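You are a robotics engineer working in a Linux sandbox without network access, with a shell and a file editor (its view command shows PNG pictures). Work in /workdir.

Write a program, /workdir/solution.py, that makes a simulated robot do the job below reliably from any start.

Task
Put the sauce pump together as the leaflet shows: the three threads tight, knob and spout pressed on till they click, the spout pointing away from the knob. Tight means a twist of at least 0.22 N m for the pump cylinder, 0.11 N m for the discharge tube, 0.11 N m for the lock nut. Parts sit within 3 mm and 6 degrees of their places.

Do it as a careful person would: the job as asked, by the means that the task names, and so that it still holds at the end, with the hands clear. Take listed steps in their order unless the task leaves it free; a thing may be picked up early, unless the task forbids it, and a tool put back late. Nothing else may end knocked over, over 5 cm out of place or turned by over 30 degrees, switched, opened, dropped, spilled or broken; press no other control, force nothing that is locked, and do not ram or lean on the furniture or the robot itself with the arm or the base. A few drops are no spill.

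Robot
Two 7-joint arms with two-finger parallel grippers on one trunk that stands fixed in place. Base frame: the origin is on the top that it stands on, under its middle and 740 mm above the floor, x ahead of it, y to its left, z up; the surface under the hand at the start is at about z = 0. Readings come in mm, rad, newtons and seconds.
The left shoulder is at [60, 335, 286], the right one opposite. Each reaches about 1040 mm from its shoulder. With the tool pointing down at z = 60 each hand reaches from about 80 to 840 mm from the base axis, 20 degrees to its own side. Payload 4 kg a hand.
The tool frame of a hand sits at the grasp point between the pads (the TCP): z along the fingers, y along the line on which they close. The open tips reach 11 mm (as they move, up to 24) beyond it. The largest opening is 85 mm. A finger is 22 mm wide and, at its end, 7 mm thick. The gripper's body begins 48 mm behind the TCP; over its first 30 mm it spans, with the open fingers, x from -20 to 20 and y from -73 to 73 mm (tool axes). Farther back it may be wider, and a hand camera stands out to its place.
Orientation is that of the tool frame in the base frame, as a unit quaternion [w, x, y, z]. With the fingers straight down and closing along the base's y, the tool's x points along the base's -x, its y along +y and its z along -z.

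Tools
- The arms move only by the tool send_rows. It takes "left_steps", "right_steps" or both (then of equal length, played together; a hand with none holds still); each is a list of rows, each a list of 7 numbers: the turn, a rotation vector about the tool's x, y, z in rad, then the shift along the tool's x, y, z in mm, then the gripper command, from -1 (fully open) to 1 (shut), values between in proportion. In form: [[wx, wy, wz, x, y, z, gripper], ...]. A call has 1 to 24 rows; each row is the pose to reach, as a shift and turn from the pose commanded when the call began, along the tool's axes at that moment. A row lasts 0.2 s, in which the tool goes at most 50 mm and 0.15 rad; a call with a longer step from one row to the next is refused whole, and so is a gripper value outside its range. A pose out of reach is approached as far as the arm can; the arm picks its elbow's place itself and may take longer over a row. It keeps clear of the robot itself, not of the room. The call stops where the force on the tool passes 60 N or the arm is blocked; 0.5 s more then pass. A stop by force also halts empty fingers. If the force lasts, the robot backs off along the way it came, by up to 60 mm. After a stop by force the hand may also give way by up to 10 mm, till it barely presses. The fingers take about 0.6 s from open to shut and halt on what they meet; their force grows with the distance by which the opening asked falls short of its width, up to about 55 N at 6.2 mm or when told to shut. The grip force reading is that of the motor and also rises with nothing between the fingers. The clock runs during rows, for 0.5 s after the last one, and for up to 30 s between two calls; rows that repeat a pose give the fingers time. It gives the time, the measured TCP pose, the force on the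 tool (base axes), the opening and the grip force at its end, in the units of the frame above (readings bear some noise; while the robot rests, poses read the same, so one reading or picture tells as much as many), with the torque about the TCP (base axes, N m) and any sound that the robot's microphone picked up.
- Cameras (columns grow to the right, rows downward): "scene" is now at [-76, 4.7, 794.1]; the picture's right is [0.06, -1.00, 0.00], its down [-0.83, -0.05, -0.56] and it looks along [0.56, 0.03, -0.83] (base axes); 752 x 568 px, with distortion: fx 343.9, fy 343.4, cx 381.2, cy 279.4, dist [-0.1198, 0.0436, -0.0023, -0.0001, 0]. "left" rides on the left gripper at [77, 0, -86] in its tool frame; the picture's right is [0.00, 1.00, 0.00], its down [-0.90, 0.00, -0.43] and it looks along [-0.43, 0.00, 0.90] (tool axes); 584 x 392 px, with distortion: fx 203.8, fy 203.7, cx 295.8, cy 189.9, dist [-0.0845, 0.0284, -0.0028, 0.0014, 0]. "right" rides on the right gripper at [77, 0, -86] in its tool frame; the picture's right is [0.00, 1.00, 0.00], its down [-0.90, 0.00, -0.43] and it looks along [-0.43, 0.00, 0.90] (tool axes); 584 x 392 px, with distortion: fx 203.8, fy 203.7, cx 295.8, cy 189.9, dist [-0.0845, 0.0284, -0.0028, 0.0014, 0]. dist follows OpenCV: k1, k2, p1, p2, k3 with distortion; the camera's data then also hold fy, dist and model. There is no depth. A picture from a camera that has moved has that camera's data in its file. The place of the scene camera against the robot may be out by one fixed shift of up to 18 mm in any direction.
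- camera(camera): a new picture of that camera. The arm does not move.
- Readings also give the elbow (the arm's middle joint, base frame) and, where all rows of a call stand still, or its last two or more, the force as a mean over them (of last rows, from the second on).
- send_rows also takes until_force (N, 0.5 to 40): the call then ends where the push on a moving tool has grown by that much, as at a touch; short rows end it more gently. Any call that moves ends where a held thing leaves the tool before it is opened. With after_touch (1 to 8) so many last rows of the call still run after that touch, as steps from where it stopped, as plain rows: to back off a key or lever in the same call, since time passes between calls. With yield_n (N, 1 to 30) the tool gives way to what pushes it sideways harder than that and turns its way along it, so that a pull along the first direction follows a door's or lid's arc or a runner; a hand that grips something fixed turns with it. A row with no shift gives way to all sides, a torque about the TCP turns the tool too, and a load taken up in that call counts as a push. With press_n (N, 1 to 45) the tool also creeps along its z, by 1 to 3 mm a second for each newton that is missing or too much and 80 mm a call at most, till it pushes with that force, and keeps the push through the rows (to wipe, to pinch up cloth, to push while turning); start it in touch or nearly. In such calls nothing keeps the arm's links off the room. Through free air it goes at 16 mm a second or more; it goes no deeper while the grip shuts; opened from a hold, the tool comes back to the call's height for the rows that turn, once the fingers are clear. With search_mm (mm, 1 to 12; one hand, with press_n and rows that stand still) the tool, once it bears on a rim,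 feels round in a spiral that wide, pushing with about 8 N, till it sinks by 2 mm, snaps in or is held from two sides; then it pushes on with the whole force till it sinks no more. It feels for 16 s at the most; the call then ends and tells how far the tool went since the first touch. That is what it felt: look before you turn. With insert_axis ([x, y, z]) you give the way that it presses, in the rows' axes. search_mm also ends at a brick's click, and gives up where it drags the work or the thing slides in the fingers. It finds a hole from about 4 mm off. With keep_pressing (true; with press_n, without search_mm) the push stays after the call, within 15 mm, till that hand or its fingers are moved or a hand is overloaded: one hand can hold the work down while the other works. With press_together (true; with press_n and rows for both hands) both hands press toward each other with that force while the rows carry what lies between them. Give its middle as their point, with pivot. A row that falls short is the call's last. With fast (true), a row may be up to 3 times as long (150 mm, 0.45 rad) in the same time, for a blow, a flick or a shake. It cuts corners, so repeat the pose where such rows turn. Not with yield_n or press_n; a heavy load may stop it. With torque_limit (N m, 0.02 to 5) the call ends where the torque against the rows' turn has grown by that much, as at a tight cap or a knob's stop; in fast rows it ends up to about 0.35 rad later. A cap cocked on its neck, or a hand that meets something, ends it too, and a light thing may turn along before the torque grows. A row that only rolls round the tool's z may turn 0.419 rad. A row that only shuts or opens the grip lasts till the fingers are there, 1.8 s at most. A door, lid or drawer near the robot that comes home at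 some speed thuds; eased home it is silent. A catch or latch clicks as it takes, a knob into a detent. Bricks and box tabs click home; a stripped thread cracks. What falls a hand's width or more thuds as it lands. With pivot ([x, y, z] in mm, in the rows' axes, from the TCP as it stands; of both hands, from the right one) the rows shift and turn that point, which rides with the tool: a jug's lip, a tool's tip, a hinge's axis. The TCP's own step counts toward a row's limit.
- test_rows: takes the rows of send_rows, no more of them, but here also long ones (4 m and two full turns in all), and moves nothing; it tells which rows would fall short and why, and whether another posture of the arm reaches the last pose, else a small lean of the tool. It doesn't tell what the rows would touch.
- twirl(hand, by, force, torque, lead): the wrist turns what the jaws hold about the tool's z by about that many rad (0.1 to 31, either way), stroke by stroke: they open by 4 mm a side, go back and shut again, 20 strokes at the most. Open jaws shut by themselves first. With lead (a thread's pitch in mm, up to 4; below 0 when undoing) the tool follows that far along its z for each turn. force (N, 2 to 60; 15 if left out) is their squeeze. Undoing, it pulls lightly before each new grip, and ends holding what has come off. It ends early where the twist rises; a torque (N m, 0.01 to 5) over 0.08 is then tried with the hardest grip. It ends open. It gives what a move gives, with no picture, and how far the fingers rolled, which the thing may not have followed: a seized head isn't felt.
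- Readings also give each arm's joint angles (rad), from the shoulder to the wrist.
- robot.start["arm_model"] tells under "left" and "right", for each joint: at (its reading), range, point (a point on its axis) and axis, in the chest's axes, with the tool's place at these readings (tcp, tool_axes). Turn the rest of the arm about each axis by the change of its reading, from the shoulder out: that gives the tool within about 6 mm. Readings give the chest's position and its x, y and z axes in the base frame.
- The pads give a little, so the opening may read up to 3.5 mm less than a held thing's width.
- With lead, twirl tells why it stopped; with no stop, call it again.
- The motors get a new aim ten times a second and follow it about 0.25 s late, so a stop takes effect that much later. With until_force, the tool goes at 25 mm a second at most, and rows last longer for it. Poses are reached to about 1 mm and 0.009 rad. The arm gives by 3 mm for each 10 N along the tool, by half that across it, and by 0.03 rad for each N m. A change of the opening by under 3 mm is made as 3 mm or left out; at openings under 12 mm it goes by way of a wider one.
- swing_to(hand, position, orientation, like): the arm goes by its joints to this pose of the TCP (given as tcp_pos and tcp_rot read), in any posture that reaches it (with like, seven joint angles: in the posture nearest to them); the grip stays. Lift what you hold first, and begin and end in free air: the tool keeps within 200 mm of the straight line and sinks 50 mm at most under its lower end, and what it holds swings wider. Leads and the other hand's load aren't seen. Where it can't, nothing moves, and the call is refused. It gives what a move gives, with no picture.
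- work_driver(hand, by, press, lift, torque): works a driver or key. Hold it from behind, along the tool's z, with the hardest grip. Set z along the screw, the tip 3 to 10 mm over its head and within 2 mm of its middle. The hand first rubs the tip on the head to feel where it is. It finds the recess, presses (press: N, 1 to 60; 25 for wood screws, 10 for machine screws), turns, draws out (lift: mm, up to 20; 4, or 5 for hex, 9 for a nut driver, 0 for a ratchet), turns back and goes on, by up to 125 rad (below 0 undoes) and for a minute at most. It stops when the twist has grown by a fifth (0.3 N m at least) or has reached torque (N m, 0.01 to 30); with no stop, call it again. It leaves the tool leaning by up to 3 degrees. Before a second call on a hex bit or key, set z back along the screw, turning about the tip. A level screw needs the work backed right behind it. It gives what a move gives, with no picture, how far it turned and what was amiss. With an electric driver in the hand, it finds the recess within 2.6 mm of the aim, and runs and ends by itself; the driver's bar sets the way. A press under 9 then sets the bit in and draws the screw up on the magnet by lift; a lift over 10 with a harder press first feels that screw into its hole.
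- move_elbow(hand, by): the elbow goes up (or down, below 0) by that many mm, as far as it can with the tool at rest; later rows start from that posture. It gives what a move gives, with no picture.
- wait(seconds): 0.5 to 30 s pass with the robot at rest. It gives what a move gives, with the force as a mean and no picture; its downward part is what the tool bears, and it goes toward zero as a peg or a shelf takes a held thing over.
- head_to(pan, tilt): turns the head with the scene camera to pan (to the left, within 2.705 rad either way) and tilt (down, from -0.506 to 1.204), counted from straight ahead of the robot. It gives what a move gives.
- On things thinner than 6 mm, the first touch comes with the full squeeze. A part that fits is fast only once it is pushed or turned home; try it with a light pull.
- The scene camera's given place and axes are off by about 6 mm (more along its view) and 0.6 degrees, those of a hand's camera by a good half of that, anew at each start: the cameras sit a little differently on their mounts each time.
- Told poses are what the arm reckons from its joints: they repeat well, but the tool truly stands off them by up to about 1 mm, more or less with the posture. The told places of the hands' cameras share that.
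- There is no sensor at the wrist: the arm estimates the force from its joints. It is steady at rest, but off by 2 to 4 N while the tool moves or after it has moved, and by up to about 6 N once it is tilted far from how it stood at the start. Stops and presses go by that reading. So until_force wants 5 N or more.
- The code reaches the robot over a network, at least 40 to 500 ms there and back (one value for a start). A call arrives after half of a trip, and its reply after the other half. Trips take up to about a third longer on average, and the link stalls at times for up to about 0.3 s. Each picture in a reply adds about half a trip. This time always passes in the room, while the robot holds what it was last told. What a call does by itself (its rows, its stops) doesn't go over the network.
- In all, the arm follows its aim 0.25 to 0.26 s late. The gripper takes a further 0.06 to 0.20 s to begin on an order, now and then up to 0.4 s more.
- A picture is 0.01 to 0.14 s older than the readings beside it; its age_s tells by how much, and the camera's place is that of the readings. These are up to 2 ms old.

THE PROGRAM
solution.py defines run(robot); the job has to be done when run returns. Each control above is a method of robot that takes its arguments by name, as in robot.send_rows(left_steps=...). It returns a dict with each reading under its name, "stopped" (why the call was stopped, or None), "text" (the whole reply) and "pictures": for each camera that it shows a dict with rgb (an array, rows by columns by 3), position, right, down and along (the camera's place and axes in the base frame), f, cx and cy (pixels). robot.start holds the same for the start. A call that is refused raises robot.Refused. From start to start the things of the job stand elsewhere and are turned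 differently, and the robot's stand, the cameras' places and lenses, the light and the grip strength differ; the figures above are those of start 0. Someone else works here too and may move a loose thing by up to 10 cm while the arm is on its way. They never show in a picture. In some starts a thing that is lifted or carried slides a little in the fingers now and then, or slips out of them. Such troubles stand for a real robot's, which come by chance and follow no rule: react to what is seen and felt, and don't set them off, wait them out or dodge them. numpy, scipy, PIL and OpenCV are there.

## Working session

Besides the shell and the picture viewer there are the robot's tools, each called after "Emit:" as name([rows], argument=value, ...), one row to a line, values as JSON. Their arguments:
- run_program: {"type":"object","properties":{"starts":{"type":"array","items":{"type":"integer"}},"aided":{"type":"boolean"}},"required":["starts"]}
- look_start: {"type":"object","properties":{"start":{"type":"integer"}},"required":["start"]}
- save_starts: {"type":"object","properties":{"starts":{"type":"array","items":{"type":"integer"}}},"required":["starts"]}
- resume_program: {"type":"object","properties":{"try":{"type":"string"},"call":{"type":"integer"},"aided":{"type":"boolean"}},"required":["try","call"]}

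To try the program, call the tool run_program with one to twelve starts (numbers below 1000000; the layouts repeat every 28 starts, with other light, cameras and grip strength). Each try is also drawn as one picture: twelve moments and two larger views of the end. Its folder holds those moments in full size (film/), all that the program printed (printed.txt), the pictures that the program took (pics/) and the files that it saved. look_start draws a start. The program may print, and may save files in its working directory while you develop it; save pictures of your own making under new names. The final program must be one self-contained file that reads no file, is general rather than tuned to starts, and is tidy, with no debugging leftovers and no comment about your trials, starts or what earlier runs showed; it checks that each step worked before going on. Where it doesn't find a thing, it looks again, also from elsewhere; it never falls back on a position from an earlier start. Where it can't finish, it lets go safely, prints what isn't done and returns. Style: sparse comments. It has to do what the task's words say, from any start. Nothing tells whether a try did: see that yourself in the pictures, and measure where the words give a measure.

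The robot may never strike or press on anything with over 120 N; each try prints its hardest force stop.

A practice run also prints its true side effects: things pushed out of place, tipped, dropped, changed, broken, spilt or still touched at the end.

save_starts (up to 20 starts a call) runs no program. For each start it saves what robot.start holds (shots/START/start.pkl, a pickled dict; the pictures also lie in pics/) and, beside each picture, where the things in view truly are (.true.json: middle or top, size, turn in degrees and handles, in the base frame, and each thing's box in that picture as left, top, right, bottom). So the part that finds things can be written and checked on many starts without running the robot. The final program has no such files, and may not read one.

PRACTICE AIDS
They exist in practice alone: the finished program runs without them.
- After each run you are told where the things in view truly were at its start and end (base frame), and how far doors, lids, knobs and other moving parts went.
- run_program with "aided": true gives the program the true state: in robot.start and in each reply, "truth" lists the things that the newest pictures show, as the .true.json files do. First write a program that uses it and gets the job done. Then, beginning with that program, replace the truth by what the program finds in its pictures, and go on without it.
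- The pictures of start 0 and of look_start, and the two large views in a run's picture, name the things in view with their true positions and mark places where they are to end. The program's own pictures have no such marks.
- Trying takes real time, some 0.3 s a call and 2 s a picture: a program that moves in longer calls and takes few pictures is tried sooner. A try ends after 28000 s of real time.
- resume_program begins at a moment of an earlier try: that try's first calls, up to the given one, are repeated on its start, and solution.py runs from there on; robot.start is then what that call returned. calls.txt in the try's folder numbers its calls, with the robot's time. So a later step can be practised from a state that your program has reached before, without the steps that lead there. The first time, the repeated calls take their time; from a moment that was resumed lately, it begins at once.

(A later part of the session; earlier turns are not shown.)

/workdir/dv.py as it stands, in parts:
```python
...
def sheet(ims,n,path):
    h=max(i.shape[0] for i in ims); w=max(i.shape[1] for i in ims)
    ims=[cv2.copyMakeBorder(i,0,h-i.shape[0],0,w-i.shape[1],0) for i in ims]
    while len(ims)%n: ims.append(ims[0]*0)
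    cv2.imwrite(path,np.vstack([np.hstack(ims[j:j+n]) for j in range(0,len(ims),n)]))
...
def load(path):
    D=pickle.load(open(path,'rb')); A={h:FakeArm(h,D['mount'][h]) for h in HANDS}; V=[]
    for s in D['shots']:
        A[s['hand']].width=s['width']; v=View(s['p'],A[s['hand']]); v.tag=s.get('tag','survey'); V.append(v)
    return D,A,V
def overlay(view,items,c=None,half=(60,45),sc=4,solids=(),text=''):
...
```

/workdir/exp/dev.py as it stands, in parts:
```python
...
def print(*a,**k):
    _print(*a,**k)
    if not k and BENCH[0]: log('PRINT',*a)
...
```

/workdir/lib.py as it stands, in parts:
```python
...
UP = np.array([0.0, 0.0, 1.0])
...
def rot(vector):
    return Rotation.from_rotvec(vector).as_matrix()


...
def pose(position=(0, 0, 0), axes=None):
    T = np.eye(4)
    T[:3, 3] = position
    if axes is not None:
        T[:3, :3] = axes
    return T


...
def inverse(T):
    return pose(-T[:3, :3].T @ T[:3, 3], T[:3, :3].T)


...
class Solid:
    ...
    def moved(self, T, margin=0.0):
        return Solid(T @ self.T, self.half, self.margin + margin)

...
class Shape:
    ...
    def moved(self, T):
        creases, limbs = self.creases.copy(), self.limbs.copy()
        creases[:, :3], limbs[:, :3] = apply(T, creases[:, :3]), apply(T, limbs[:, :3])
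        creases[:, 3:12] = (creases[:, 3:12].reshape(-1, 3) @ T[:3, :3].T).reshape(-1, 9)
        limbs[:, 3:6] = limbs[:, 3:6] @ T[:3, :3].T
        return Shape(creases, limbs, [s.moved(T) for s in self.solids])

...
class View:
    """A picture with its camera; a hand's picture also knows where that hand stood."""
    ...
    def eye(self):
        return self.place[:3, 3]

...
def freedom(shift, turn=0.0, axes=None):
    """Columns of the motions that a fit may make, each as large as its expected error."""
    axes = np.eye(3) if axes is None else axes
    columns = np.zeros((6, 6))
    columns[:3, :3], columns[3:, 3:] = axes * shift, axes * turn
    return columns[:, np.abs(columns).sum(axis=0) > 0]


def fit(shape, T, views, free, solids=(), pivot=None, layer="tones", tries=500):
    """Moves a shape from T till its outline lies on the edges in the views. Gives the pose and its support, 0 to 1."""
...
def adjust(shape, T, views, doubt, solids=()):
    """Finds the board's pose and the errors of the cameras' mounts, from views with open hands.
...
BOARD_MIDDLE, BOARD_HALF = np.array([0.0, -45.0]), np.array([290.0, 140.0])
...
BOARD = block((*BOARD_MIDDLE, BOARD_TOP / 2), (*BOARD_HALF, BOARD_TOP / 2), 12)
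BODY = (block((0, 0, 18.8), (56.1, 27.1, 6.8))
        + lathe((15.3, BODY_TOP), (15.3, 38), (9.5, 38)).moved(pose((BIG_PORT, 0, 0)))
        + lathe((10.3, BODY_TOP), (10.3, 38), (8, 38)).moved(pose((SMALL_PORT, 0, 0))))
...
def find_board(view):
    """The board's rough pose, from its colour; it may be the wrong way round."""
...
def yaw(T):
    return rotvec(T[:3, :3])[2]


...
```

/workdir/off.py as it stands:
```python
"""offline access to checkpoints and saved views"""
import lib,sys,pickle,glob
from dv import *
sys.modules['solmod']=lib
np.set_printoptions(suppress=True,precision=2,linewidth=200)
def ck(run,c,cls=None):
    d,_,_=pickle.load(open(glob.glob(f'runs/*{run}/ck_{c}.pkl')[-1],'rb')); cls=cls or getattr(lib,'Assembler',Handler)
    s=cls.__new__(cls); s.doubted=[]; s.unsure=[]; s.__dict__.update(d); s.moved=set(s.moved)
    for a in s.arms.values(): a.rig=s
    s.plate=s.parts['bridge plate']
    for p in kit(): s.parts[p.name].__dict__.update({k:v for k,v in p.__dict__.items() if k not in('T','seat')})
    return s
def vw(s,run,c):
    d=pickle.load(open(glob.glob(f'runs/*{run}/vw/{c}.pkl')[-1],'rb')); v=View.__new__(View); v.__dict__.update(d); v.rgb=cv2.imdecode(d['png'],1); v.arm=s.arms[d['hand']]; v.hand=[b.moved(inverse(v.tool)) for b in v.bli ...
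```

View /workdir/v/a.png

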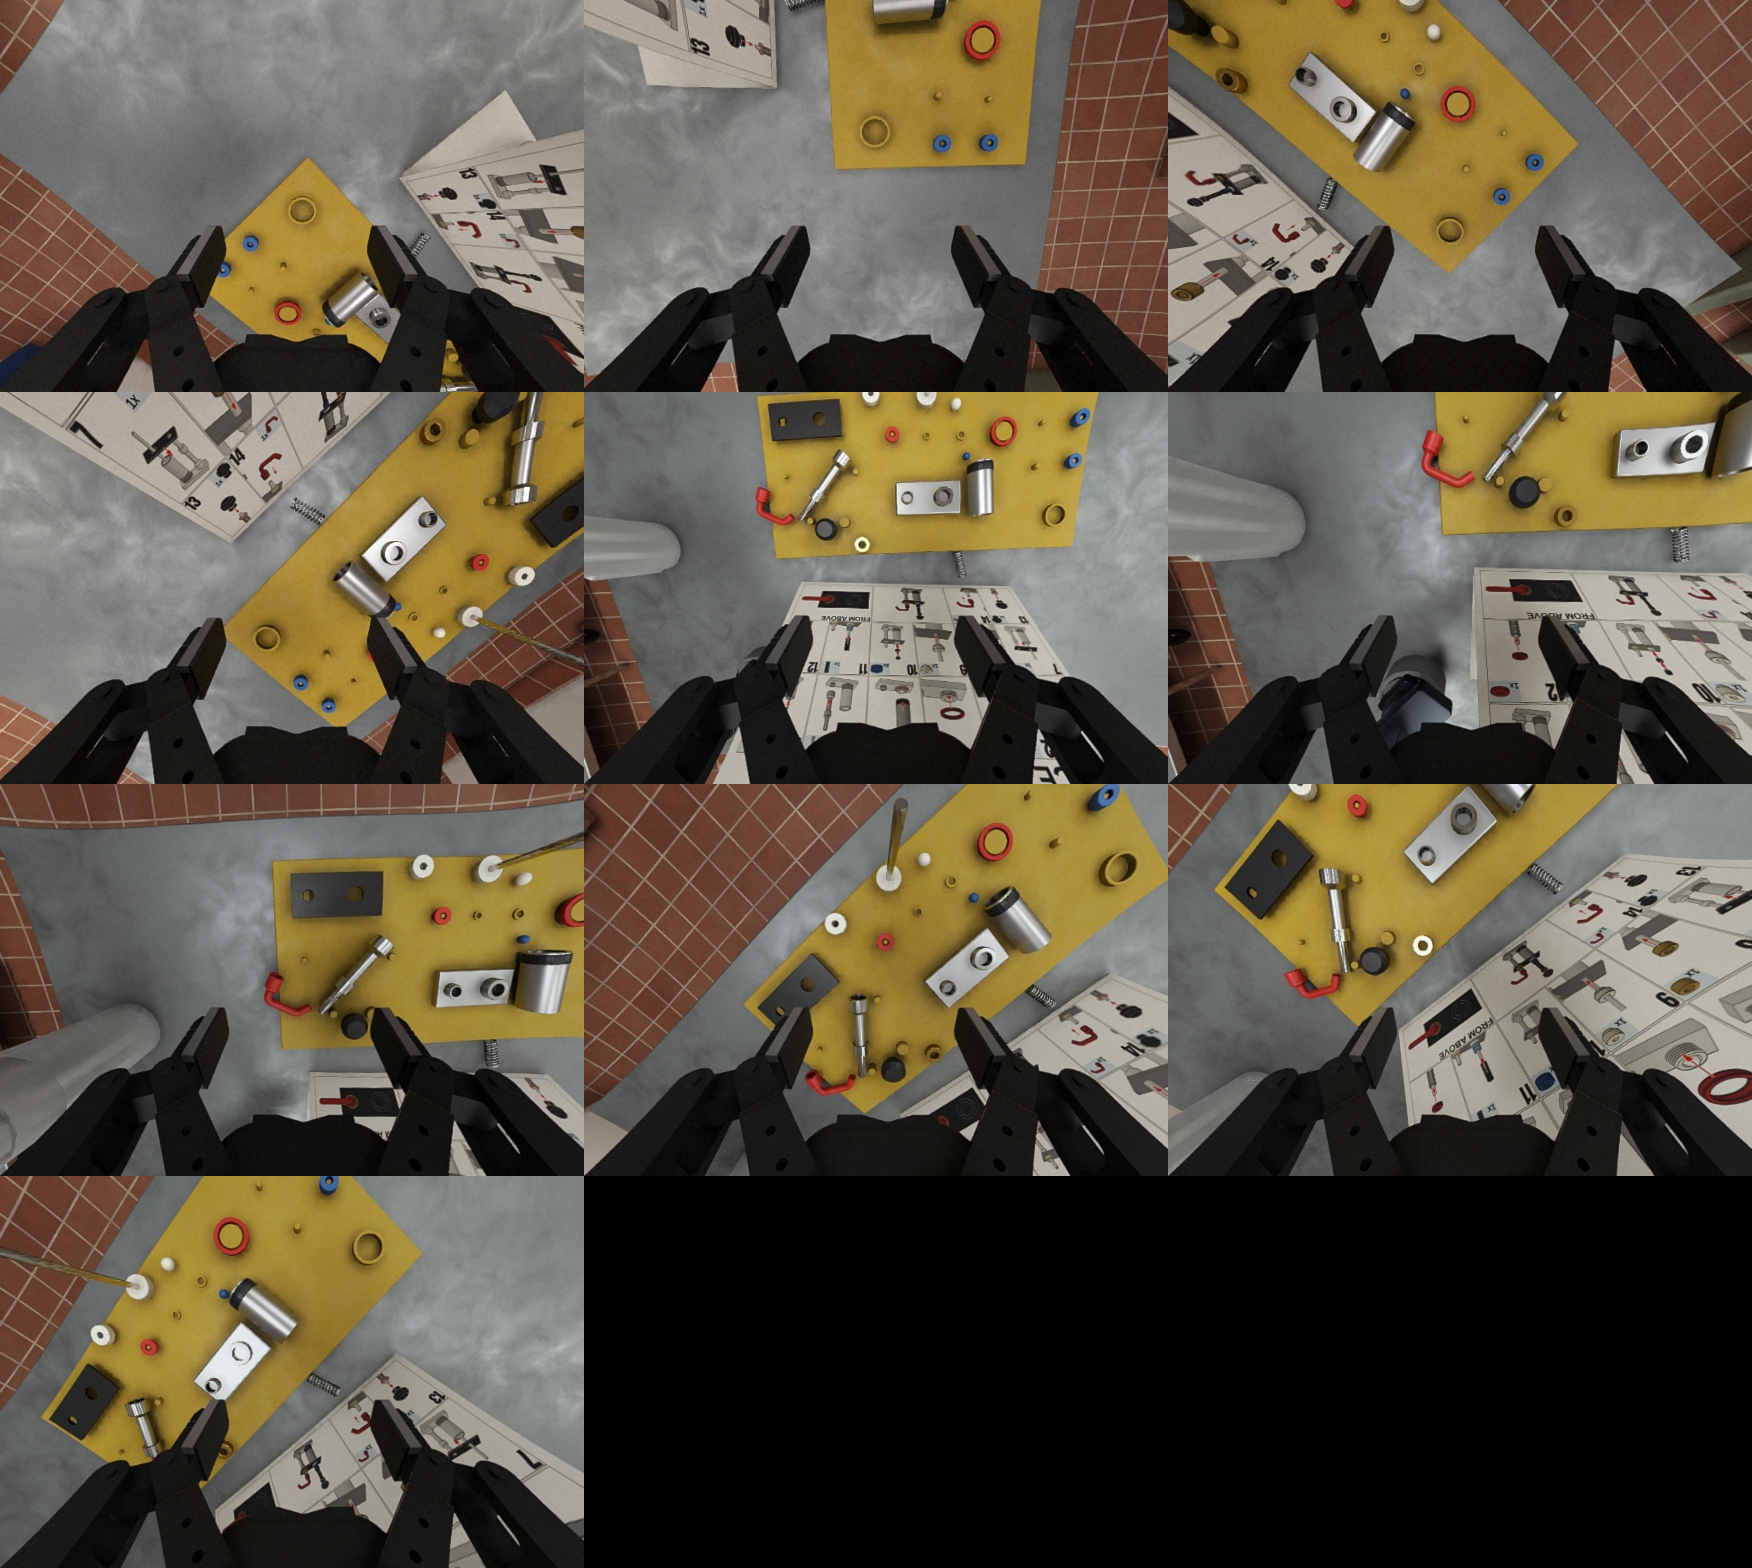

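```bash
cd /workdir && export OMP_NUM_THREADS=1 OPENBLAS_NUM_THREADS=1 && cat > b1.py <<'E'
from off import *
import json,os
def setup(run):
    s=ck('062_start141',107)
    for a in s.arms.values(): a.correction=np.eye(4)
    f=sorted(glob.glob(f'runs/{run}/pics/0[01]*_scene.json'))[1]
    p=json.load(open(f)); p['rgb']=cv2.imread(f[:-4]+'png')[...,::-1]
    ov=View(p)
    cs=sorted(int(os.path.basename(f)[:-4]) for f in glob.glob(f'runs/{run}/vw/*.pkl'))[:10]
    V=[vw(s,run,c) for c in cs]
    for v in V: v.arm.mount=inverse(v.tool)@v.told
    return s,ov,V
if __name__=='__main__':
    s,ov,V=setup('062_start145')
    B=find_board(ov); print(B[:3,3],np.degrees(yaw(B)))
    homed = [part for part in s.parts.values() if part.home is not None]
    scenery = sum((part.shape.moved(part.home) for part in homed), BOARD + BODY)
    turned = B @ pose((*2 * BOARD_MIDDLE, 0), rot(UP * np.pi))
    R=[fit(scenery, T, V, freedom((16, 16, 0), (0, 0, 0.02))) for T in (B, turned)]
    for T,sup in R: print(T[:3,3],np.degrees(yaw(T)),sup)
    T=max(R,key=lambda f:f[1])[0]
    sheet([overlay(v,[(scenery,B),(scenery,T)],sc=1) for v in V[:9]],3,'v/a.png')
    T2,sup=adjust(scenery,T,V,8.); print(T2[:3,3],np.degrees(yaw(T2)),sup,[a.correction[:3,3] for a in s.arms.values()])
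E
python3 b1.py
```

```text
[443.68 -15.32   0.  ] 135.0
[448.98 -16.94   0.  ] 135.08805297083052 0.07647790579218997
[492.36  28.83   0.  ] -45.541325493025326 0.08173284391406416
[487.2   20.83  -0.62] -46.63740640772294 0.17456718352634662 [array([-1.62,  0.63,  1.03]), array([-0.87, -1.64,  1.14])]
```

View /workdir/v/a.png

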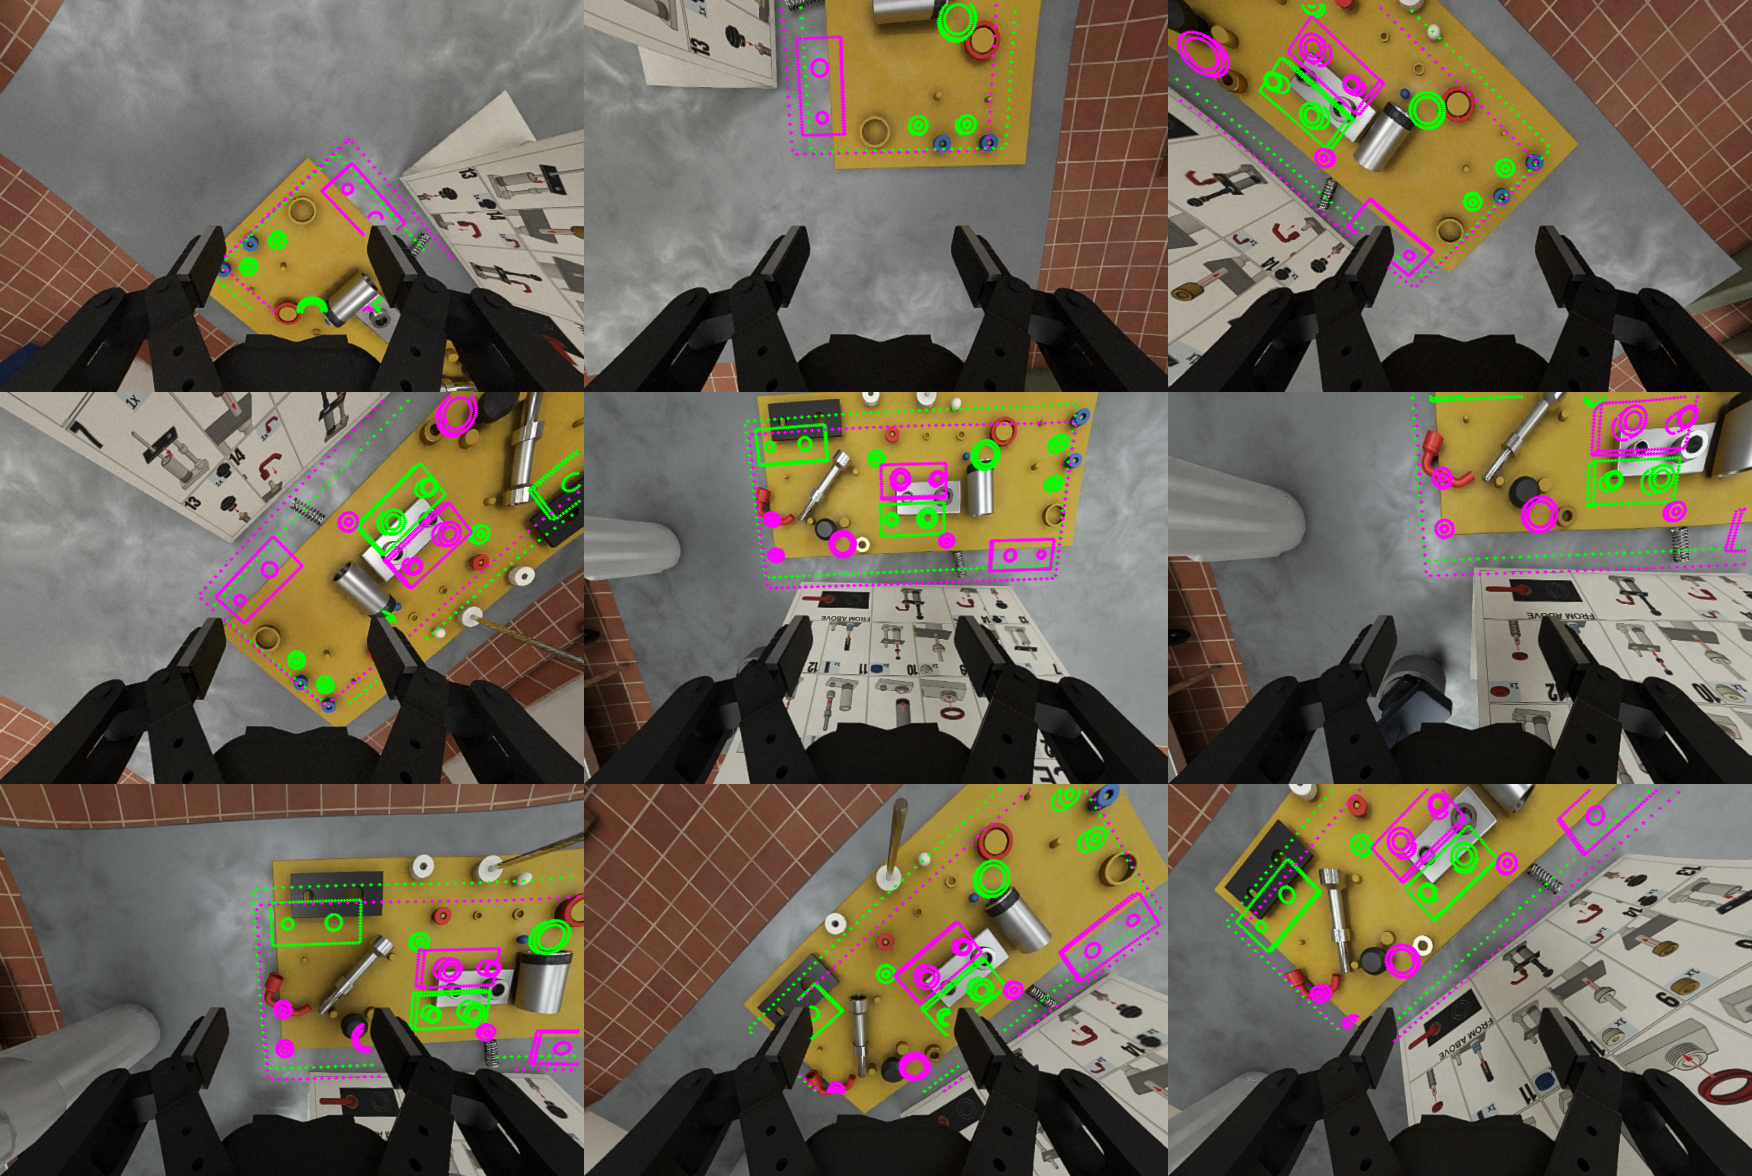

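```bash
cd /workdir && cat ed.py && cat src/j_handling.py
```

```text
def sub(f,a,b):
    f=f if '/' in f else [x for x in __import__('glob').glob('/workdir/src/'+f+'_*.py')][0]
    s=open(f).read(); assert s.count(a)==1,(f,a,s.count(a)); open(f,'w').write(s.replace(a,b))
def between(f,a,z,b):
    f=f if '/' in f else [x for x in __import__('glob').glob('/workdir/src/'+f+'_*.py')][0]
    s=open(f).read(); i=s.index(a); j=s.index(z,i+1) if z else len(s); open(f,'w').write(s[:i]+b+s[j:])
SLACK, LIFT = 12.0, 30.0
DEPTH_TRUST = 0.3  # a single camera tells distance poorly


class Handler(Bench):
    """Picks parts up, turns them the right way up and puts them down."""

    def chances(self, arm, part, T, ways):
        """For the part at T, per way of holding it: the cost and the part's pose, spun about its axis if it is round."""
        top = np.arctan2(T[2, 1], T[2, 0]) if abs(T[2, 2]) < 0.98 else 0.0
        spins = np.array([T @ roll(top + a) for a in part.spins] if part.round else [T])
        tools = spins[None] @ np.array([way[0] for way in ways])[:, None]
        costs = np.where((tools[..., 2, 2] < 0.03) & (np.abs(tools[..., 2, 1]) < 0.75), 0.0, np.inf)
        costs += 1.5 * np.abs(tools[..., 2, 1]) + 0.8 * (1 + tools[..., 2, 2]) ** 2
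        things, widths = self.things(part), np.array([way[1] for way in ways])
        own = [] if isinstance(part, Seal) else part.solids(T)
        for width in set(widths):
            shut, wide = hand_spheres(width), hand_spheres(min(FULLY_OPEN, width + SLACK))
            for spheres, back, up, solids, least in (
                    (shut, 0, 0, self.surfaces(), 1.0), (HAND_BODY, 0, 0, self.surfaces(), 5.0),
                    (shut, 0, 0, own, -0.6), (shut, 0, 0, things, 1.0),
                    (wide, 0, 0, self.surfaces(), 1.0), (wide, 0, 0, things, 1.0), (wide, 25, 0, things + own, 2.0),
                    (wide, 50, 0, things + own, 3.0), (shut, 0, 15, things, 1.5), (shut, 0, LIFT, things, 3.0)):
                live = np.isfinite(costs) & (widths == width)[:, None]
                room = clearance(carried(spheres, pose(up * UP) @ tools[live] @ pose((0, 0, -back))), solids, 8.0)
                costs[live] += np.where(room < least, np.inf, 0.2 * (8 - room) * (solids is things))
        live = np.isfinite(costs)
        costs[live] += np.maximum(*(arm.effort(tools[live] @ pose((0, 0, -back)), self.solids(part)) for back in (0, 50)))
        return costs.min(axis=1), spins[costs.argmin(axis=1)]

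    def plan(self, part, ways, places):
        """The cheapest arm, way, pose of the part now and pose at one of the (pose, cost) places; None if there is none."""
        best = (np.inf, None)
        for arm, now in [(arm, T) for arm in self.arms.values() for T in part.same_poses(part.T)]:
            first, starts = self.chances(arm, part, now, ways)
            first += [way[2] + 2.0 * self.failures.get((part.name, arm.name, way[0].tobytes()), 0) for way in ways]
            first += 0.5 * (gap(arm.T, PARKING[arm.name])[0] < 30)
            for T, extra in places:
                usable = np.flatnonzero(first + extra < best[0])
                if len(usable):
                    second, ends = self.chances(arm, part, T, [ways[k] for k in usable])
                    total = first[usable] + second + extra
                    k = total.argmin()
                    if total[k] < best[0]:
                        best = (total[k], (arm, ways[usable[k]], starts[usable[k]], ends[k]))
        return best

    def free_spots(self, part, count=3):
        """Places on the board with the most room round them."""
        grid = np.array([(u, v, BOARD_TOP) for u in range(-240, 241, 12) for v in range(-150, 61, 12)], float)
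        points = apply(self.board, grid)
        room = np.full(len(grid), 75.0)
        for solid in self.things(part):
            tall = max(solid.T[2, 3] + solid.half[-1] - 40, 0)
            room = np.minimum(room, solid.distance(points + 3 * UP) - min(0.25 * tall, 30))
        worth, spots = room - 0.04 * np.abs(grid[:, 0] - 40) + 0.05 * grid[:, 1], []
        for _ in range(count):
            k = worth.argmax()
            spots.append((points[k], (75 - room[k]) / 30))
            worth[np.linalg.norm(points - points[k], axis=1) < 70] = -np.inf
        return spots

    def put_down_places(self, part, rests, turns):
        """Poses at free spots. Where the fingers need it, a part that can't topple may be let go 4 mm over the board."""
        places = [(resting(part, rot(UP * turn) @ rest, spot + 4 * UP * (part.height * abs(rest[2, 2]) < 40)), cost)
                  for spot, cost in self.free_spots(part) for rest in rests for turn in turns]
        room = clearance(carried(np.pad(part.skin, ((0, 0), (0, 1))), np.array([T for T, _ in places])), self.things(part))
        return [place for place, space in zip(places, room) if space > 6]

    def next_move(self, part, seat):
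        """How to take the part: to its seat if that can be done well, else to a spot where it rests better."""
        direct = self.plan(part, part.grasps(True), [(seat, 0.0)])
        if direct[0] < 7.0:
            return direct[1], True
        ways = part.grasps(False)
        for rests, turns in part.layings():
            places = self.put_down_places(part, rests, turns)
            if not part.round or abs(rests[0][2, 2]) < 0.4:
                places = [(T, cost + self.cost_after(part, self.fallen(part, T), seat)) for T, cost in places]
            cost, plan = self.plan(part, ways, places)
            if plan and (direct[1] is None or (cost < direct[0] + 4 and part.name not in self.moved)):
                return plan, False
        if direct[1] is None:
            raise Trouble(f"no hand can take the {part.name}")
        return direct[1], True

    def cost_after(self, part, T, seat):
        """What the next move would cost with the part put down at T."""
        before, part.T = part.T, T
        if part.round:
            cost = self.plan(part, part.grasps(False), self.put_down_places(part, part.rests()[:1], [0.0])[:1])[0]
        else:
            cost = self.plan(part, part.grasps(True), [(seat, 0.0)])[0]
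        part.T = before
        return cost

    def fallen(self, part, T):
        """How the part comes to rest when it is let go at T, just over the board."""
        axes = axes_from(UP, T[:3, 0]) if T[2, 2] > 0.7 else T[:3, :3]
        return resting(part, axes, np.r_[apply(T, part.middle)[:2], self.board[2, 3] + BOARD_TOP])

    def levelled(self, part):
        """The part's pose, set level on what bears it if it plainly stands there."""
        if part.T[2, 2] < 0.95:
            return part.T
        T = pose(axes=axes_from(UP, part.T[:3, 0]))
        T = shifted(T, part.centre - apply(T, part.middle))
        at_home = part.home is not None and norm(T[:3, 3] - (self.board @ part.home)[:3, 3]) < 4
        space = T[2, 3] - (self.board @ part.home)[2, 3] if at_home else hover(part, T, self.board)
        foot = apply(inverse(self.board) @ T, part.skin[part.skin[:, 2] < 1])
        borne = (np.abs(foot[:, :2] - BOARD_MIDDLE) < BOARD_HALF).all(axis=1).mean()
        plain = part.T[2, 2] > 0.995 or (part.size < 25 and borne in (0, 1))
        return shifted(T, -space * UP) if plain and abs(space) < 2.5 else part.T

    def examine(self, part, views):
        """Measures a loose part in close views. Tells whether all is still much as it was thought to be."""
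        before, others = part.T, self.things(part)
        found = settle_on(part, before, views, others, 3.0, self.board)
        if (part.size < 25 and part.home is None) or found[1] < 0.7:
            found = try_rests(part, found, views, others, self.board)
        if found[1] < 0.8:
            found = polish(part, found, views, others, 12, self.board)
        if part.name == "cylinder":
            flipped = settle_on(part, part.end_over_end(found[0]), views, others, 3.0, self.board)[0]
            if band_contrast(part, flipped, views, others) > band_contrast(part, found[0], views, others) + 0.06:
                found = flipped, found[1]
        gone, centre = self.recheck(views, part), part.centre
        part.T = settle_on(part, found[0], views, others, 1.0, self.board)[0] if found[1] > ALIKE - 0.13 else None
        if part.T is None:
            self.mistaken.append((part, centre))
            gone.append(centre)
        for point in gone[-1:]:
            self.search_around(views, point)
        self.locate(part, centre)
        part.T = self.levelled(part)
        if part.plain and part.T[:3, 2] @ before[:3, 2] < -0.5:
            part.T = part.end_over_end(part.T)
        if part.round:
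            part.T = part.T @ pose(axes=axes_from(UP, part.T[:3, :3].T @ before[:3, 0]))
        far, turned = gap(before @ pose(part.middle), part.T @ pose(part.middle))
        return not gone and far < 5 and turned < 0.15

    def take(self, arm, part, way):
        """Grips the part and lifts it. Tells whether it did, or found things changed first."""
        grip, width, _ = way
        self.make_way(arm)
        arm.grip(FULLY_OPEN if width > 40 else 70.0)
        tool = part.T @ grip
        views = self.study(arm, tool @ pose((0, 0, -50)), part.centre, [tool, shifted(tool, LIFT * UP)])
        if not views:
            raise Trouble(f"the {arm.name} hand can't get at the {part.name}")
        if not self.examine(part, views):
            return False
        before = part.T
        self.close_on(arm, part, way)
        arm.move(shifted(arm.aim, LIFT * UP), shift=8.0)
        self.check_grip(arm)
        if arm.pinching and not self.shows_held(arm, [arm.picture()]):
            self.let_go(arm)
            part.T = before
        return arm.part is part

    def shows_held(self, arm, views):
        self.measure_held(arm, views)
        return tint(arm.part, arm.held, [views[-1].in_hand()], ()) > 0.45

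    def sunk(self, tools, width):
        """How far the tool must be raised at each pose for the hand to clear the board and the table."""
        return np.maximum(0.0, 1.2 - clearance(carried(hand_spheres(width), tools), self.surfaces()))

    def off_ground(self, tool, width):
        return shifted(tool, UP * self.sunk(tool[None], width)[0])

    def pinch_lightly(self, arm, seal, width):
        """Shuts on the seal, and anew a little wider till the motor feels next to nothing."""
        squeezes = seal.on_peg if seal.T[2, 3] > self.board[2, 3] + BOARD_TOP + 4 else seal.off_peg
        opening = width - squeezes[0]
        squeezes.rotate(-1)
        arm.grip(opening)
        for _ in range(7):
            if arm.squeeze < 1.0:
                return
            opening += 0.25 + 0.06 * min(arm.squeeze, 8.0)
            arm.grip(width + 7)
            arm.grip(opening)

    def close_on(self, arm, part, way):
        grip, width, _ = way
        tool = self.off_ground(part.T @ grip, width)
        arm.opening = min(FULLY_OPEN, width + SLACK)
        arm.travel(tool @ pose((0, 0, -45)), self.solids(), [tool, shifted(tool, LIFT * UP)])
        if arm.move(tool, shift=8.0, until_force=12.0):
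            arm.move(tool @ pose((0, 0, -50)))
            raise Trouble(f"the fingers met something at the {part.name}")
        arm.settle(tool, 0.6, 2)
        if isinstance(part, Seal) and width > part.WALL:
            self.pinch_lightly(arm, part, width)
        else:
            arm.grip(max(0.0, width - part.squeeze))
        held = inverse(arm.T) @ part.T
        held[1, 3] -= apply(held @ grip, UP * (finger_reach(width) - 5))[1]
        arm.part, arm.held, arm.gripped, arm.touched, part.T = part, held, arm.width, False, None
        self.released.discard(part.name)
        if not -5.0 < arm.width - width < 2.5 or (arm.squeeze < 5.0 and not arm.pinching):
            self.let_go(arm)
            raise Trouble(f"the fingers missed the {part.name}")

    def check_grip(self, arm):
        if arm.width < arm.gripped - 1.5 or (arm.squeeze < 2.5 and not arm.pinching):
            raise Dropped(f"the {arm.part.name} slipped from the fingers")

    def let_go(self, arm):
        """Opens the hand and draws it back."""
        part = arm.part
        part.T, arm.part = arm.T @ arm.held, None
        arm.grip(min(FULLY_OPEN, arm.gripped + SLACK + 2))
        arm.aim = arm.T
        arm.move(arm.aim @ pose((0, 0, -50)), shift=15.0)

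    def measure_held(self, arm, views):
        """Finds how the part sits between the fingers. It may have slid downward or swung round."""
        part, views = arm.part, [view.in_hand() for view in views]
        pivot = apply(inverse(arm.held), (0, 0, finger_reach(arm.width) - 7))
        down = axes_from(-arm.T[2, :3] * (1, 0, 1))
        turns = np.array([0.01, 0.03, 0.01]) * (not isinstance(part, Ball))
        spin = freedom(0, (0, 0, 0.04 * isinstance(part, Spout)), arm.held[:3, :3])
        free = np.hstack([freedom((0.9, 0.9, 0.15), axes=down), freedom(0, turns), spin])
        T, support = fit(part.shape, arm.held, views, free, pivot=pivot, layer=part.layer)
        deeper = (T[:3, 3] - arm.held[:3, 3]) @ down[:, 0]
        found = (shifted(T, -(1 - DEPTH_TRUST) * deeper * down[:, 0]), support)
        for slid in (3.0, 8.0):
            free = np.hstack([freedom((0.25, 0.8, 3.0), axes=down), freedom(0, turns * (1, 2, 1))])
            T, support = fit(part.shape, shifted(arm.held, slid * down[:, 2]), views, free, pivot=pivot, layer=part.layer)
            if support > found[1] + 0.04 and (apply(T, part.middle) - apply(arm.held, part.middle)) @ down[:, 2] > 1.5:
                found, arm.touched = (T, support), False
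        for swing in (0.25, -0.25, 0.5, -0.5) if found[1] < 0.7 * part.usual and turns.any() else ():
            start = motion(np.r_[0, 0, 0, swing * EY], apply(arm.held, pivot)) @ arm.held
            free = np.hstack([freedom((1.0, 0.8, 2.0), axes=down), freedom(0, turns * (1, 3, 1))])
            T, support = fit(part.shape, start, views, free, pivot=pivot, layer=part.layer)
            if support > found[1] + 0.12:
                found = (T, support)
        arm.held = found[0]
        return found[1]

    def tool_for(self, arm, T):
        """The tool's pose that brings the held part to T; a round part may be spun about its axis."""
        return T @ inverse(arm.held)

    def put_down(self, arm, T):
        part, tool = arm.part, self.tool_for(arm, T)
        arm.travel(shifted(tool, LIFT * UP), self.solids(), [tool, tool @ pose((0, 0, -50))])
        self.check_grip(arm)
        self.measure_held(arm, [arm.picture()])
        tool = self.off_ground(self.tool_for(arm, shifted(T, -(hover(part, T, self.board) + 0.3) * UP)), arm.gripped)
        arm.move(shifted(tool, 6 * UP), shift=10.0)
        arm.move(arm.aimed_at(tool), shift=1.6, until_force=8.0)
        self.let_go(arm)
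        part.T = self.fallen(part, T)
        self.moved.add(part.name)

    def fetch(self, part, seat):
        """Gets the part into a hand that can mount it. Gives the arm, and the seat's pose spun to suit that hand."""
        for _ in range(8):
            self.locate(part)
            (arm, way, part.T, end), final = self.next_move(part, seat)
            key = (part.name, arm.name, way[0].tobytes())
            self.failures[key] = self.failures.get(key, 0) + 1
            taken = self.take(arm, part, way)
            self.failures[key] -= 1
            if taken and final:
                return arm, end
            if taken:
                self.put_down(arm, end)
        raise Trouble(f"the {part.name} could not be brought into the hand")

    def set_aside(self, arm):
        """Puts the held part down at a free spot, lying or standing as it is held."""
        part = arm.part
        now = (arm.T @ arm.held)[:3, :3]
        rests = [axes_from(rest[:, 2], now[:, 0]) if part.round and abs(rest[2, 2]) > 0.99 else rest
                 for rest in part.rests() if not 0.09 < abs(rest[2, 2]) < 0.99 or not part.round]
        places = [(T @ roll(spin), cost) for T, cost in self.put_down_places(part, rests, SPINS[::2])
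                  for spin in (SPINS[::4] if part.round and abs(T[2, 2]) < 0.99 else (0,))]
        tools = np.array([self.tool_for(arm, T) for T, _ in places])
        costs = arm.effort(tools, self.solids()) + [cost + gap(arm.T, T)[1] for (_, cost), T in zip(places, tools)]
        opening = min(FULLY_OPEN, arm.gripped + SLACK + 2)
        fall = self.sunk(tools, opening)
        costs += np.where(fall < 8, fall, np.inf)
        costs[clearance(carried(hand_spheres(opening), tools), self.things()) < 1] = np.inf
        if not np.isfinite(costs.min()):
            raise Trouble(f"there is no room to put the {part.name} down")
        self.put_down(arm, places[costs.argmin()][0])

    def look_again(self, part):
        """Finds a loose part anew, from above."""
        near, part.T = part.centre * (1, 1, 0), None
        self.locate(part, near)
```

```bash
cd /workdir && sed -n 1,290p src/k_steps.py
```

```text
TURN, STEP = 2 * np.pi, 0.045
BOSS_TOP, PLATE_TOP, CYLINDER_TOP, TUBE_TOP, ROD_TOP = 38.0, 121.0, 116.0, 161.0, 218.5
NUDGES = 1.1 * np.array([(0, 0, 0), (1, 0, 0), (-1, 0, 0), (0, 1, 0), (0, -1, 0), (2, 0, 0), (-2, 0, 0),
                         (1, 1, 0), (-1, -1, 0), (1, -1, 0), (-1, 1, 0), (3, 0, 0), (-3, 0, 0)])

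# needed: the least twist. press: the push that keeps the pump still. more: steps turned on once it feels tight.
Thread = namedtuple("Thread", "pitch turns needed press more")
CYLINDER_THREAD, TUBE_THREAD = Thread(2.0, 3, 0.22, 16.0, 2), Thread(2.0, 3, 0.11, 12.0, 10)
NUT_THREAD = Thread(1.5, 6, 0.11, 0.0, 0)  # under a push the fingers would slide down and drag the plate


def rolls(T, angle, step):
    return [T @ roll(a) for a in np.linspace(0, angle, int(abs(angle) / step) + 2)[1:]]


def about_tube(angle):
    return motion(np.r_[0, 0, 0, angle * UP], SMALL_PORT * EX)


def yaw(T):
    return rotvec(T[:3, :3])[2]


def rolled(before, after):
    return (yaw(inverse(before) @ after) + 0.1) % TURN - 0.1


class Assembler(Handler):
    """Mounts the parts. The pump's frame lies under the body's middle, with x toward the small port."""

    def mounted(self):
        return [part for part in self.parts.values() if part.seat is not None]

    def pump(self, *unseen):
        """The shape of the pump so far. Unseen parts only hide the rest."""
        return sum((Shape(solids=p.solids(p.seat)) if p in unseen else p.shape.moved(p.seat) for p in self.mounted()), Shape())

    def place_pump(self, T):
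        for part in self.mounted():
            part.T = T @ part.seat

    def clutter(self):
        return [solid for part in self.loose() if part.T is not None for solid in part.solids()]

    def sight_pump(self, views):
        """Measures where the pump stands. Gives how far that is from where it was thought to be; infinite if it is unclear."""
        shape, before, clutter = self.pump(), self.body.T, self.clutter()

        def best(starts):
            T, _ = max((fit(shape, T, views, freedom((4, 4, 0), (0, 0, 0.05)), clutter, tries=200) for T in starts),
                       key=lambda f: f[1])
            return fit(shape, T, views, freedom((1, 1, 0), (0, 0, 0.01)), clutter)

        def turned(T, turns=(-0.1, -0.25, 0.12)):
            return [T @ motion(np.r_[0, 0, 0, 0, 0, turn], u * EX) for turn in turns for u in (BIG_PORT, SMALL_PORT)]

        def elsewhere():
            middle = apply(inverse(self.board), before[:3, 3])[:2]
            finds = Search(views, self.board, self.fixtures + clutter, middle - 130, middle + 130).proposals(self.body, 3)
            far, _ = best([before] + [F @ roll(turn) for F in finds for turn in (0, np.pi)])
            return [far] + turned(far)

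        T, support = best([before])
        near = (0.4, 0.08) if any(arm.part for arm in self.arms.values()) else (1.0, 0.02)  # a held part hides much
        for doubt, margin, starts in ((*near, lambda: turned(before)), (0.48, 0.08, elsewhere),
                                      (0.33, 0.08, lambda: turned(before, (-0.7, -0.55, -0.4, 0.3, 0.45, 0.6)))):
            rival = best(starts()) if support < doubt else (T, support)
            if rival[1] > max(support + margin, 0.3):
                T, support = rival
        if self.plate.seat is not None:  # it may have swung about the tube
            fits = [fit(self.pump(self.plate), T @ about_tube(turn), views, freedom((1.5, 1.5, 0), (0, 0, 0.02)), clutter)
                    for turn in (0.0, 0.08, 0.16, 0.25)]
            T, support = fits[np.argmax([support - 0.015 * k for k, (_, support) in enumerate(fits)])]
        self.place_pump(T)
        self.support = support
        return gap(before, T)[0] if support > 0.27 else np.inf

    def find_pump(self):
        """Looks at the pump from above, with empty hands."""
        top = max(part.seat[2, 3] + part.height for part in self.mounted())
        for height in (190, 250):
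            views = self.views_around(self.body.T[:3, 3], top + height)
            if views and self.sight_pump(views) < 8:
                return

    def hover(self, arm, seat, mouth):
        """Pictures of the held part and the mouth that it is to enter; the last one is taken as the hand will stand."""
        part = arm.part
        aside = -EX * (np.hypot(*part.skin[:, :2].T).max() + 8) if part.round else EY * np.copysign(68, arm.held[1, 0])
        for _ in range(3):
            T = shifted(self.body.T @ seat, UP * (mouth - seat[2, 3]))
            tool = self.tool_for(arm, T)
            views = self.study(arm, shifted(tool, 18 * UP), T[:3, 3], [tool], aside)
            if not views:
                raise Trouble(f"the {arm.name} hand can't get at the pump")
            self.check_grip(arm)
            if self.sight_pump(views) < 8:
                return views
        raise Trouble("the pump's place is uncertain")

    def sight_mouth(self, views, u, mouth):
        """How far the mouth seems off its place; the rod can lean."""
        near = self.pump().around(np.array([u, 0, mouth]), 30.0)
        T, support = fit(near, self.body.T, views, freedom((1.2, 1.2, 0)), self.clutter())
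        return (T[:3, 3] - self.body.T[:3, 3]) * (support > 0.3)

    def probe(self, arm, entry, depth):
        """Lowers the held part gently from just over the entry pose. Gives how far it got below that."""
        stopped = arm.move(arm.aimed_at(shifted(entry, 2.0 * UP)), shift=2.5, until_force=7.0)
        if not stopped:
            arm.settle(shifted(entry, 2.0 * UP), 0.25, 4)
            stopped = arm.move(shifted(arm.aim, -UP * (min(depth, 4.0) + 3.5)), shift=1.2, until_force=5.5)
        if not stopped and depth > 4:
            arm.move(shifted(arm.aim, -UP * (depth - 4)), shift=3.0, until_force=7.0)
        return entry[2, 3] - arm.T[2, 3]

    def feel_in(self, arm, entry, depth, needed, nudges, confirm=None):
        """Tries the entry pose and spots round it till the held part goes in as far as needed. Else it ends over the entry."""
        level = axes_from(UP, np.cross(entry[:3, 1], UP))
        for nudge in nudges:
            sunk = self.probe(arm, shifted(entry, level @ nudge), depth)
            if sunk > needed and (done := confirm(arm) if confirm else True):
                return done
            if not arm.touched and sunk < 1.0 and depth > 3:
                arm.held, entry, arm.touched = shifted(arm.held, arm.T[2, :3] * sunk), shifted(entry, -sunk * UP), True
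            arm.move(shifted(arm.T, UP * max(entry[2, 3] + 3 - arm.T[2, 3], 3.0)), shift=8.0)
            self.check_grip(arm)
            if 3.5 < sunk <= needed:  # it may have moved in the fingers
                break
        return False

    def check_hold(self, arm, views):
        """Measures the held part; asks for a new grip if it has swung round or can't be made out."""
        part, before = arm.part, arm.held
        if arm.pinching and not self.shows_held(arm, views):
            raise Dropped(f"the {part.name} is no longer between the fingers")
        faint = self.measure_held(arm, views) < 0.36 * part.usual and self.doubted.count(part.name) < 2
        if faint or gap(before, arm.held)[1] > 0.15:
            self.doubted.append(part.name)
            raise Trouble(f"the {part.name} does not sit in the fingers as it should")

    def insert(self, arm, seat, mouth, depth, confirm=None):
        """Lowers the held part till its end is `depth` past the mouth, or till it stops well inside."""
        needed = min(depth - 5.5 if confirm else 0.6 * depth, 14.0)
        for nudges in (NUDGES[:5], NUDGES, 1.6 * NUDGES):
            views = self.hover(arm, seat, mouth)
            self.check_hold(arm, views)
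            off = self.sight_mouth(views, seat[0, 3], mouth)
            entry = shifted(self.tool_for(arm, self.body.T @ seat), UP * (mouth - seat[2, 3]) + off)
            arm.move(shifted(entry, 14 * UP), shift=15.0)
            if done := self.feel_in(arm, entry, depth, needed, nudges, confirm):
                return done
            arm.move(shifted(arm.aim, 17 * UP), shift=8.0)
        raise Trouble(f"the {arm.part.name} would not go into its place")

    def turning_room(self, arm, solids):
        """How far the open hand can roll back and forth."""
        angles = np.arange(0, 6.5, 0.1)
        spheres, room = hand_spheres(min(FULLY_OPEN, arm.gripped + 9)), []
        for sign in (-1, 1):
            path = np.array([arm.T @ roll(sign * a) for a in angles])
            q, reached = arm.track(path)
            blocked = ~reached
            for space, least in ((clearance(carried(spheres, path), solids), 4.0), (clearance(arm.links(q), solids), 25.0),
                                 (100 * arm.kin.margin(q), 25.0)):
                blocked |= space < min(least, space[0] - 0.5)
            room.append(angles[max(np.argmax(np.r_[blocked, True]) - 1, 0)])
        return room

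    def holds_fast(self, arm):
        """Tries the held part with a light pull."""
        arm.move(shifted(arm.T, UP))
        rest, height, force = arm.aim, arm.T[2, 3], arm.force[2]
        arm.move(shifted(rest, 4 * UP), shift=1.5)
        pull = (force - arm.force[2] + 2.5 * (height + 4 - arm.T[2, 3])) / 2
        arm.move(shifted(rest, -UP), shift=1.5)
        return pull > 3.0

    def turn(self, arm, angle, press, **options):
        """Turns the held part, pressing the pump onto the board meanwhile. Tells whether the twist stopped it."""
        pressing = {"press_n": press, "keep_pressing": True} if press else {}
        return arm.send(rolls(arm.aim, angle, 0.25), **pressing, **options)

    def ease_off(self, arm):
        arm.move(shifted(arm.aim, UP * max(0.0, arm.force[2]) / 2.8), shift=4.0)

    def start_thread(self, arm, height, mouth):
        """Gives the part a first turn. Tells by how much, if the thread, which begins at that height, has taken it."""
        if arm.part.plain and height - (arm.T @ arm.held)[2, 3] > 1.0:
            arm.move(shifted(arm.aim, -3 * UP), shift=1.2, until_force=5.5)
            if height - (arm.T @ arm.held)[2, 3] > 3.5:
                arm.move(shifted(arm.T, UP * (mouth - height + 20)), shift=6.0)
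                raise Reversed(f"the {arm.part.name} slid over its thread")
        angle = float(np.clip(self.turning_room(arm, self.solids())[1] - 0.1, 0.3, 2.0))
        self.turn(arm, angle, 14.0, torque_limit=0.35)
        self.ease_off(arm)
        return angle * self.holds_fast(arm)

    def grip_anew(self, arm, place, solids):
        """Opens, rolls back and grips again. Gives the angle that the hand can turn from there."""
        arm.grip(arm.gripped + 9)
        arm.aim = arm.T
        upright = pose(place, axes_from(-UP, arm.T[:3, 0]))
        arm.move(shifted(upright, 3 * UP))
        arm.lift_elbow(40.0)
        back, forth = self.turning_room(arm, solids)
        back = min(back, max(0.0, 5.9 - forth), 3.2)
        arm.send(rolls(arm.aim, -back, 0.4))
        arm.move(arm.aimed_at(upright @ roll(-back)))
        arm.settle(upright @ roll(-back), 0.6, 2)
        arm.grip(0.0)
        if abs(arm.width - arm.gripped) > 3:
            raise Trouble(f"the fingers have lost the {arm.part.name}")
        return back + forth

    def follow(self, arm, T, spread):
        """Measures anew the pose of the pump, which may turn along with the held part."""
        free = spread * freedom((0.5, 0.5, 0), (0, 0, 0.03))
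        return fit(self.pump(self.plate), T, [arm.picture()], free, self.clutter(), apply(inverse(T), arm.T[:3, 3]))[0]

    def tighten(self, arm, thread, steps, enough):
        """Turns on by small steps. Tells whether it came tight: the twist, which reads noisily, has surely become
        enough, or the whole pump is seen to turn."""
        twists, turns, tight, T = [], [], False, self.follow(arm, self.body.T, 3.0)
        while len(twists) < steps:
            self.turn(arm, STEP, thread.press)
            twists.append(arm.reading("torque")[2])
            before, T = T, self.follow(arm, T, 1.0)
            turns.append(min(yaw(inverse(T) @ before), 0.8 * STEP))
            if sum(turns[-3:]) > 1.3 * STEP:
                return True
            if not tight and any(np.mean(twists[-n:]) > enough + 0.04 + 0.22 / np.sqrt(n) for n in range(2, len(twists) + 1)):
                tight, steps = True, len(twists) + thread.more
        return tight

    def screw(self, arm, thread, turned):
        """Turns the held part down its thread, stroke by stroke, till it is tight."""
        others, idle, stops = self.solids(), [0.08], 0
        top = np.r_[(arm.T @ arm.held)[:2, 3], arm.T[2, 3] + 1]
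        for _ in range(50):
            room = self.grip_anew(arm, top - UP * thread.pitch * min(turned, thread.turns), others)
            start, left, tight = arm.T, (thread.turns - turned) * TURN, False
            if left > 0.6 and stops < 2:
                stopped = self.turn(arm, min(room - 0.1, left - 0.4, 5.9), thread.press, torque_limit=0.35)
                stops = stops + 1 if stopped or arm.reading("torque")[2] > 0.33 else 0
                idle += [] if stops else [arm.reading("torque")[2]]
            else:
                steps, stops = min(max(int(room / STEP) - 2 - thread.more, 8), 14 if left > 0.6 else 45), 0
                tight = self.tighten(arm, thread, steps, max(thread.needed, 0.2 * (left > 1)) + np.median(idle))
            turned += rolled(start, arm.T) / TURN
            if thread.press:
                self.ease_off(arm)
            if tight:
                return
            if turned > thread.turns + 1.5:
                break
        raise Trouble(f"the {arm.part.name} did not come tight")

    def clicked(self):
        return any(re.search("click|snap", sound) for sound in self.heard)

    def push(self, arm, lowest, limit):
        """Pushes straight down by small steps till something clicks, or to the height or the force given."""
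        start = arm.T[:2, 3]
        while arm.T[2, 3] > lowest and arm.force[2] < limit and not self.clicked():
            if arm.move(shifted(arm.aim, np.r_[0.7 * (start - arm.T[:2, 3]), -2.0]), shift=1.0):
                break
        self.ease_off(arm)

    def press_home(self, part):
        """Presses the knob down with the finger tips, or the spout in a grip on its pipe, which also lines that up."""
        width, spot = (0.0, UP * part.height) if part.round else (11.8, np.array([4.0, 0.0, 33.0]))
        tools = np.array([part.T @ pose(spot + UP * finger_reach(width), rot(UP * turn) @ TOOL_DOWN)
                          for turn in (SPINS if part.round else (0, np.pi))])
        tools = tools[clearance(carried(hand_spheres(30.0), tools), self.things(part)) > 3]
        costs = np.array([arm.effort(tools, self.solids()) for arm in self.arms.values()])
        if not np.isfinite(costs).any():
            raise Trouble(f"no hand can press the {part.name}")
        hand, k = np.unravel_index(costs.argmin(), costs.shape)
        arm, tool = self.arms[HANDS[hand]], tools[k]
        self.make_way(arm)
        arm.grip(30.0)
        arm.travel(shifted(tool, 50 * UP), self.solids(), [tool])
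        ready = shifted(tool, 20 * UP * part.round)
        if not arm.move(arm.aimed_at(ready), shift=8.0, until_force=9.0):
            arm.settle(ready)
            arm.grip(0.0)
            if part.round:
                arm.move(shifted(arm.aim, -22 * UP), shift=2.0, until_force=7.0)
            self.push(arm, tool[2, 3] - (4 if part.round else 12), 53.0)
```

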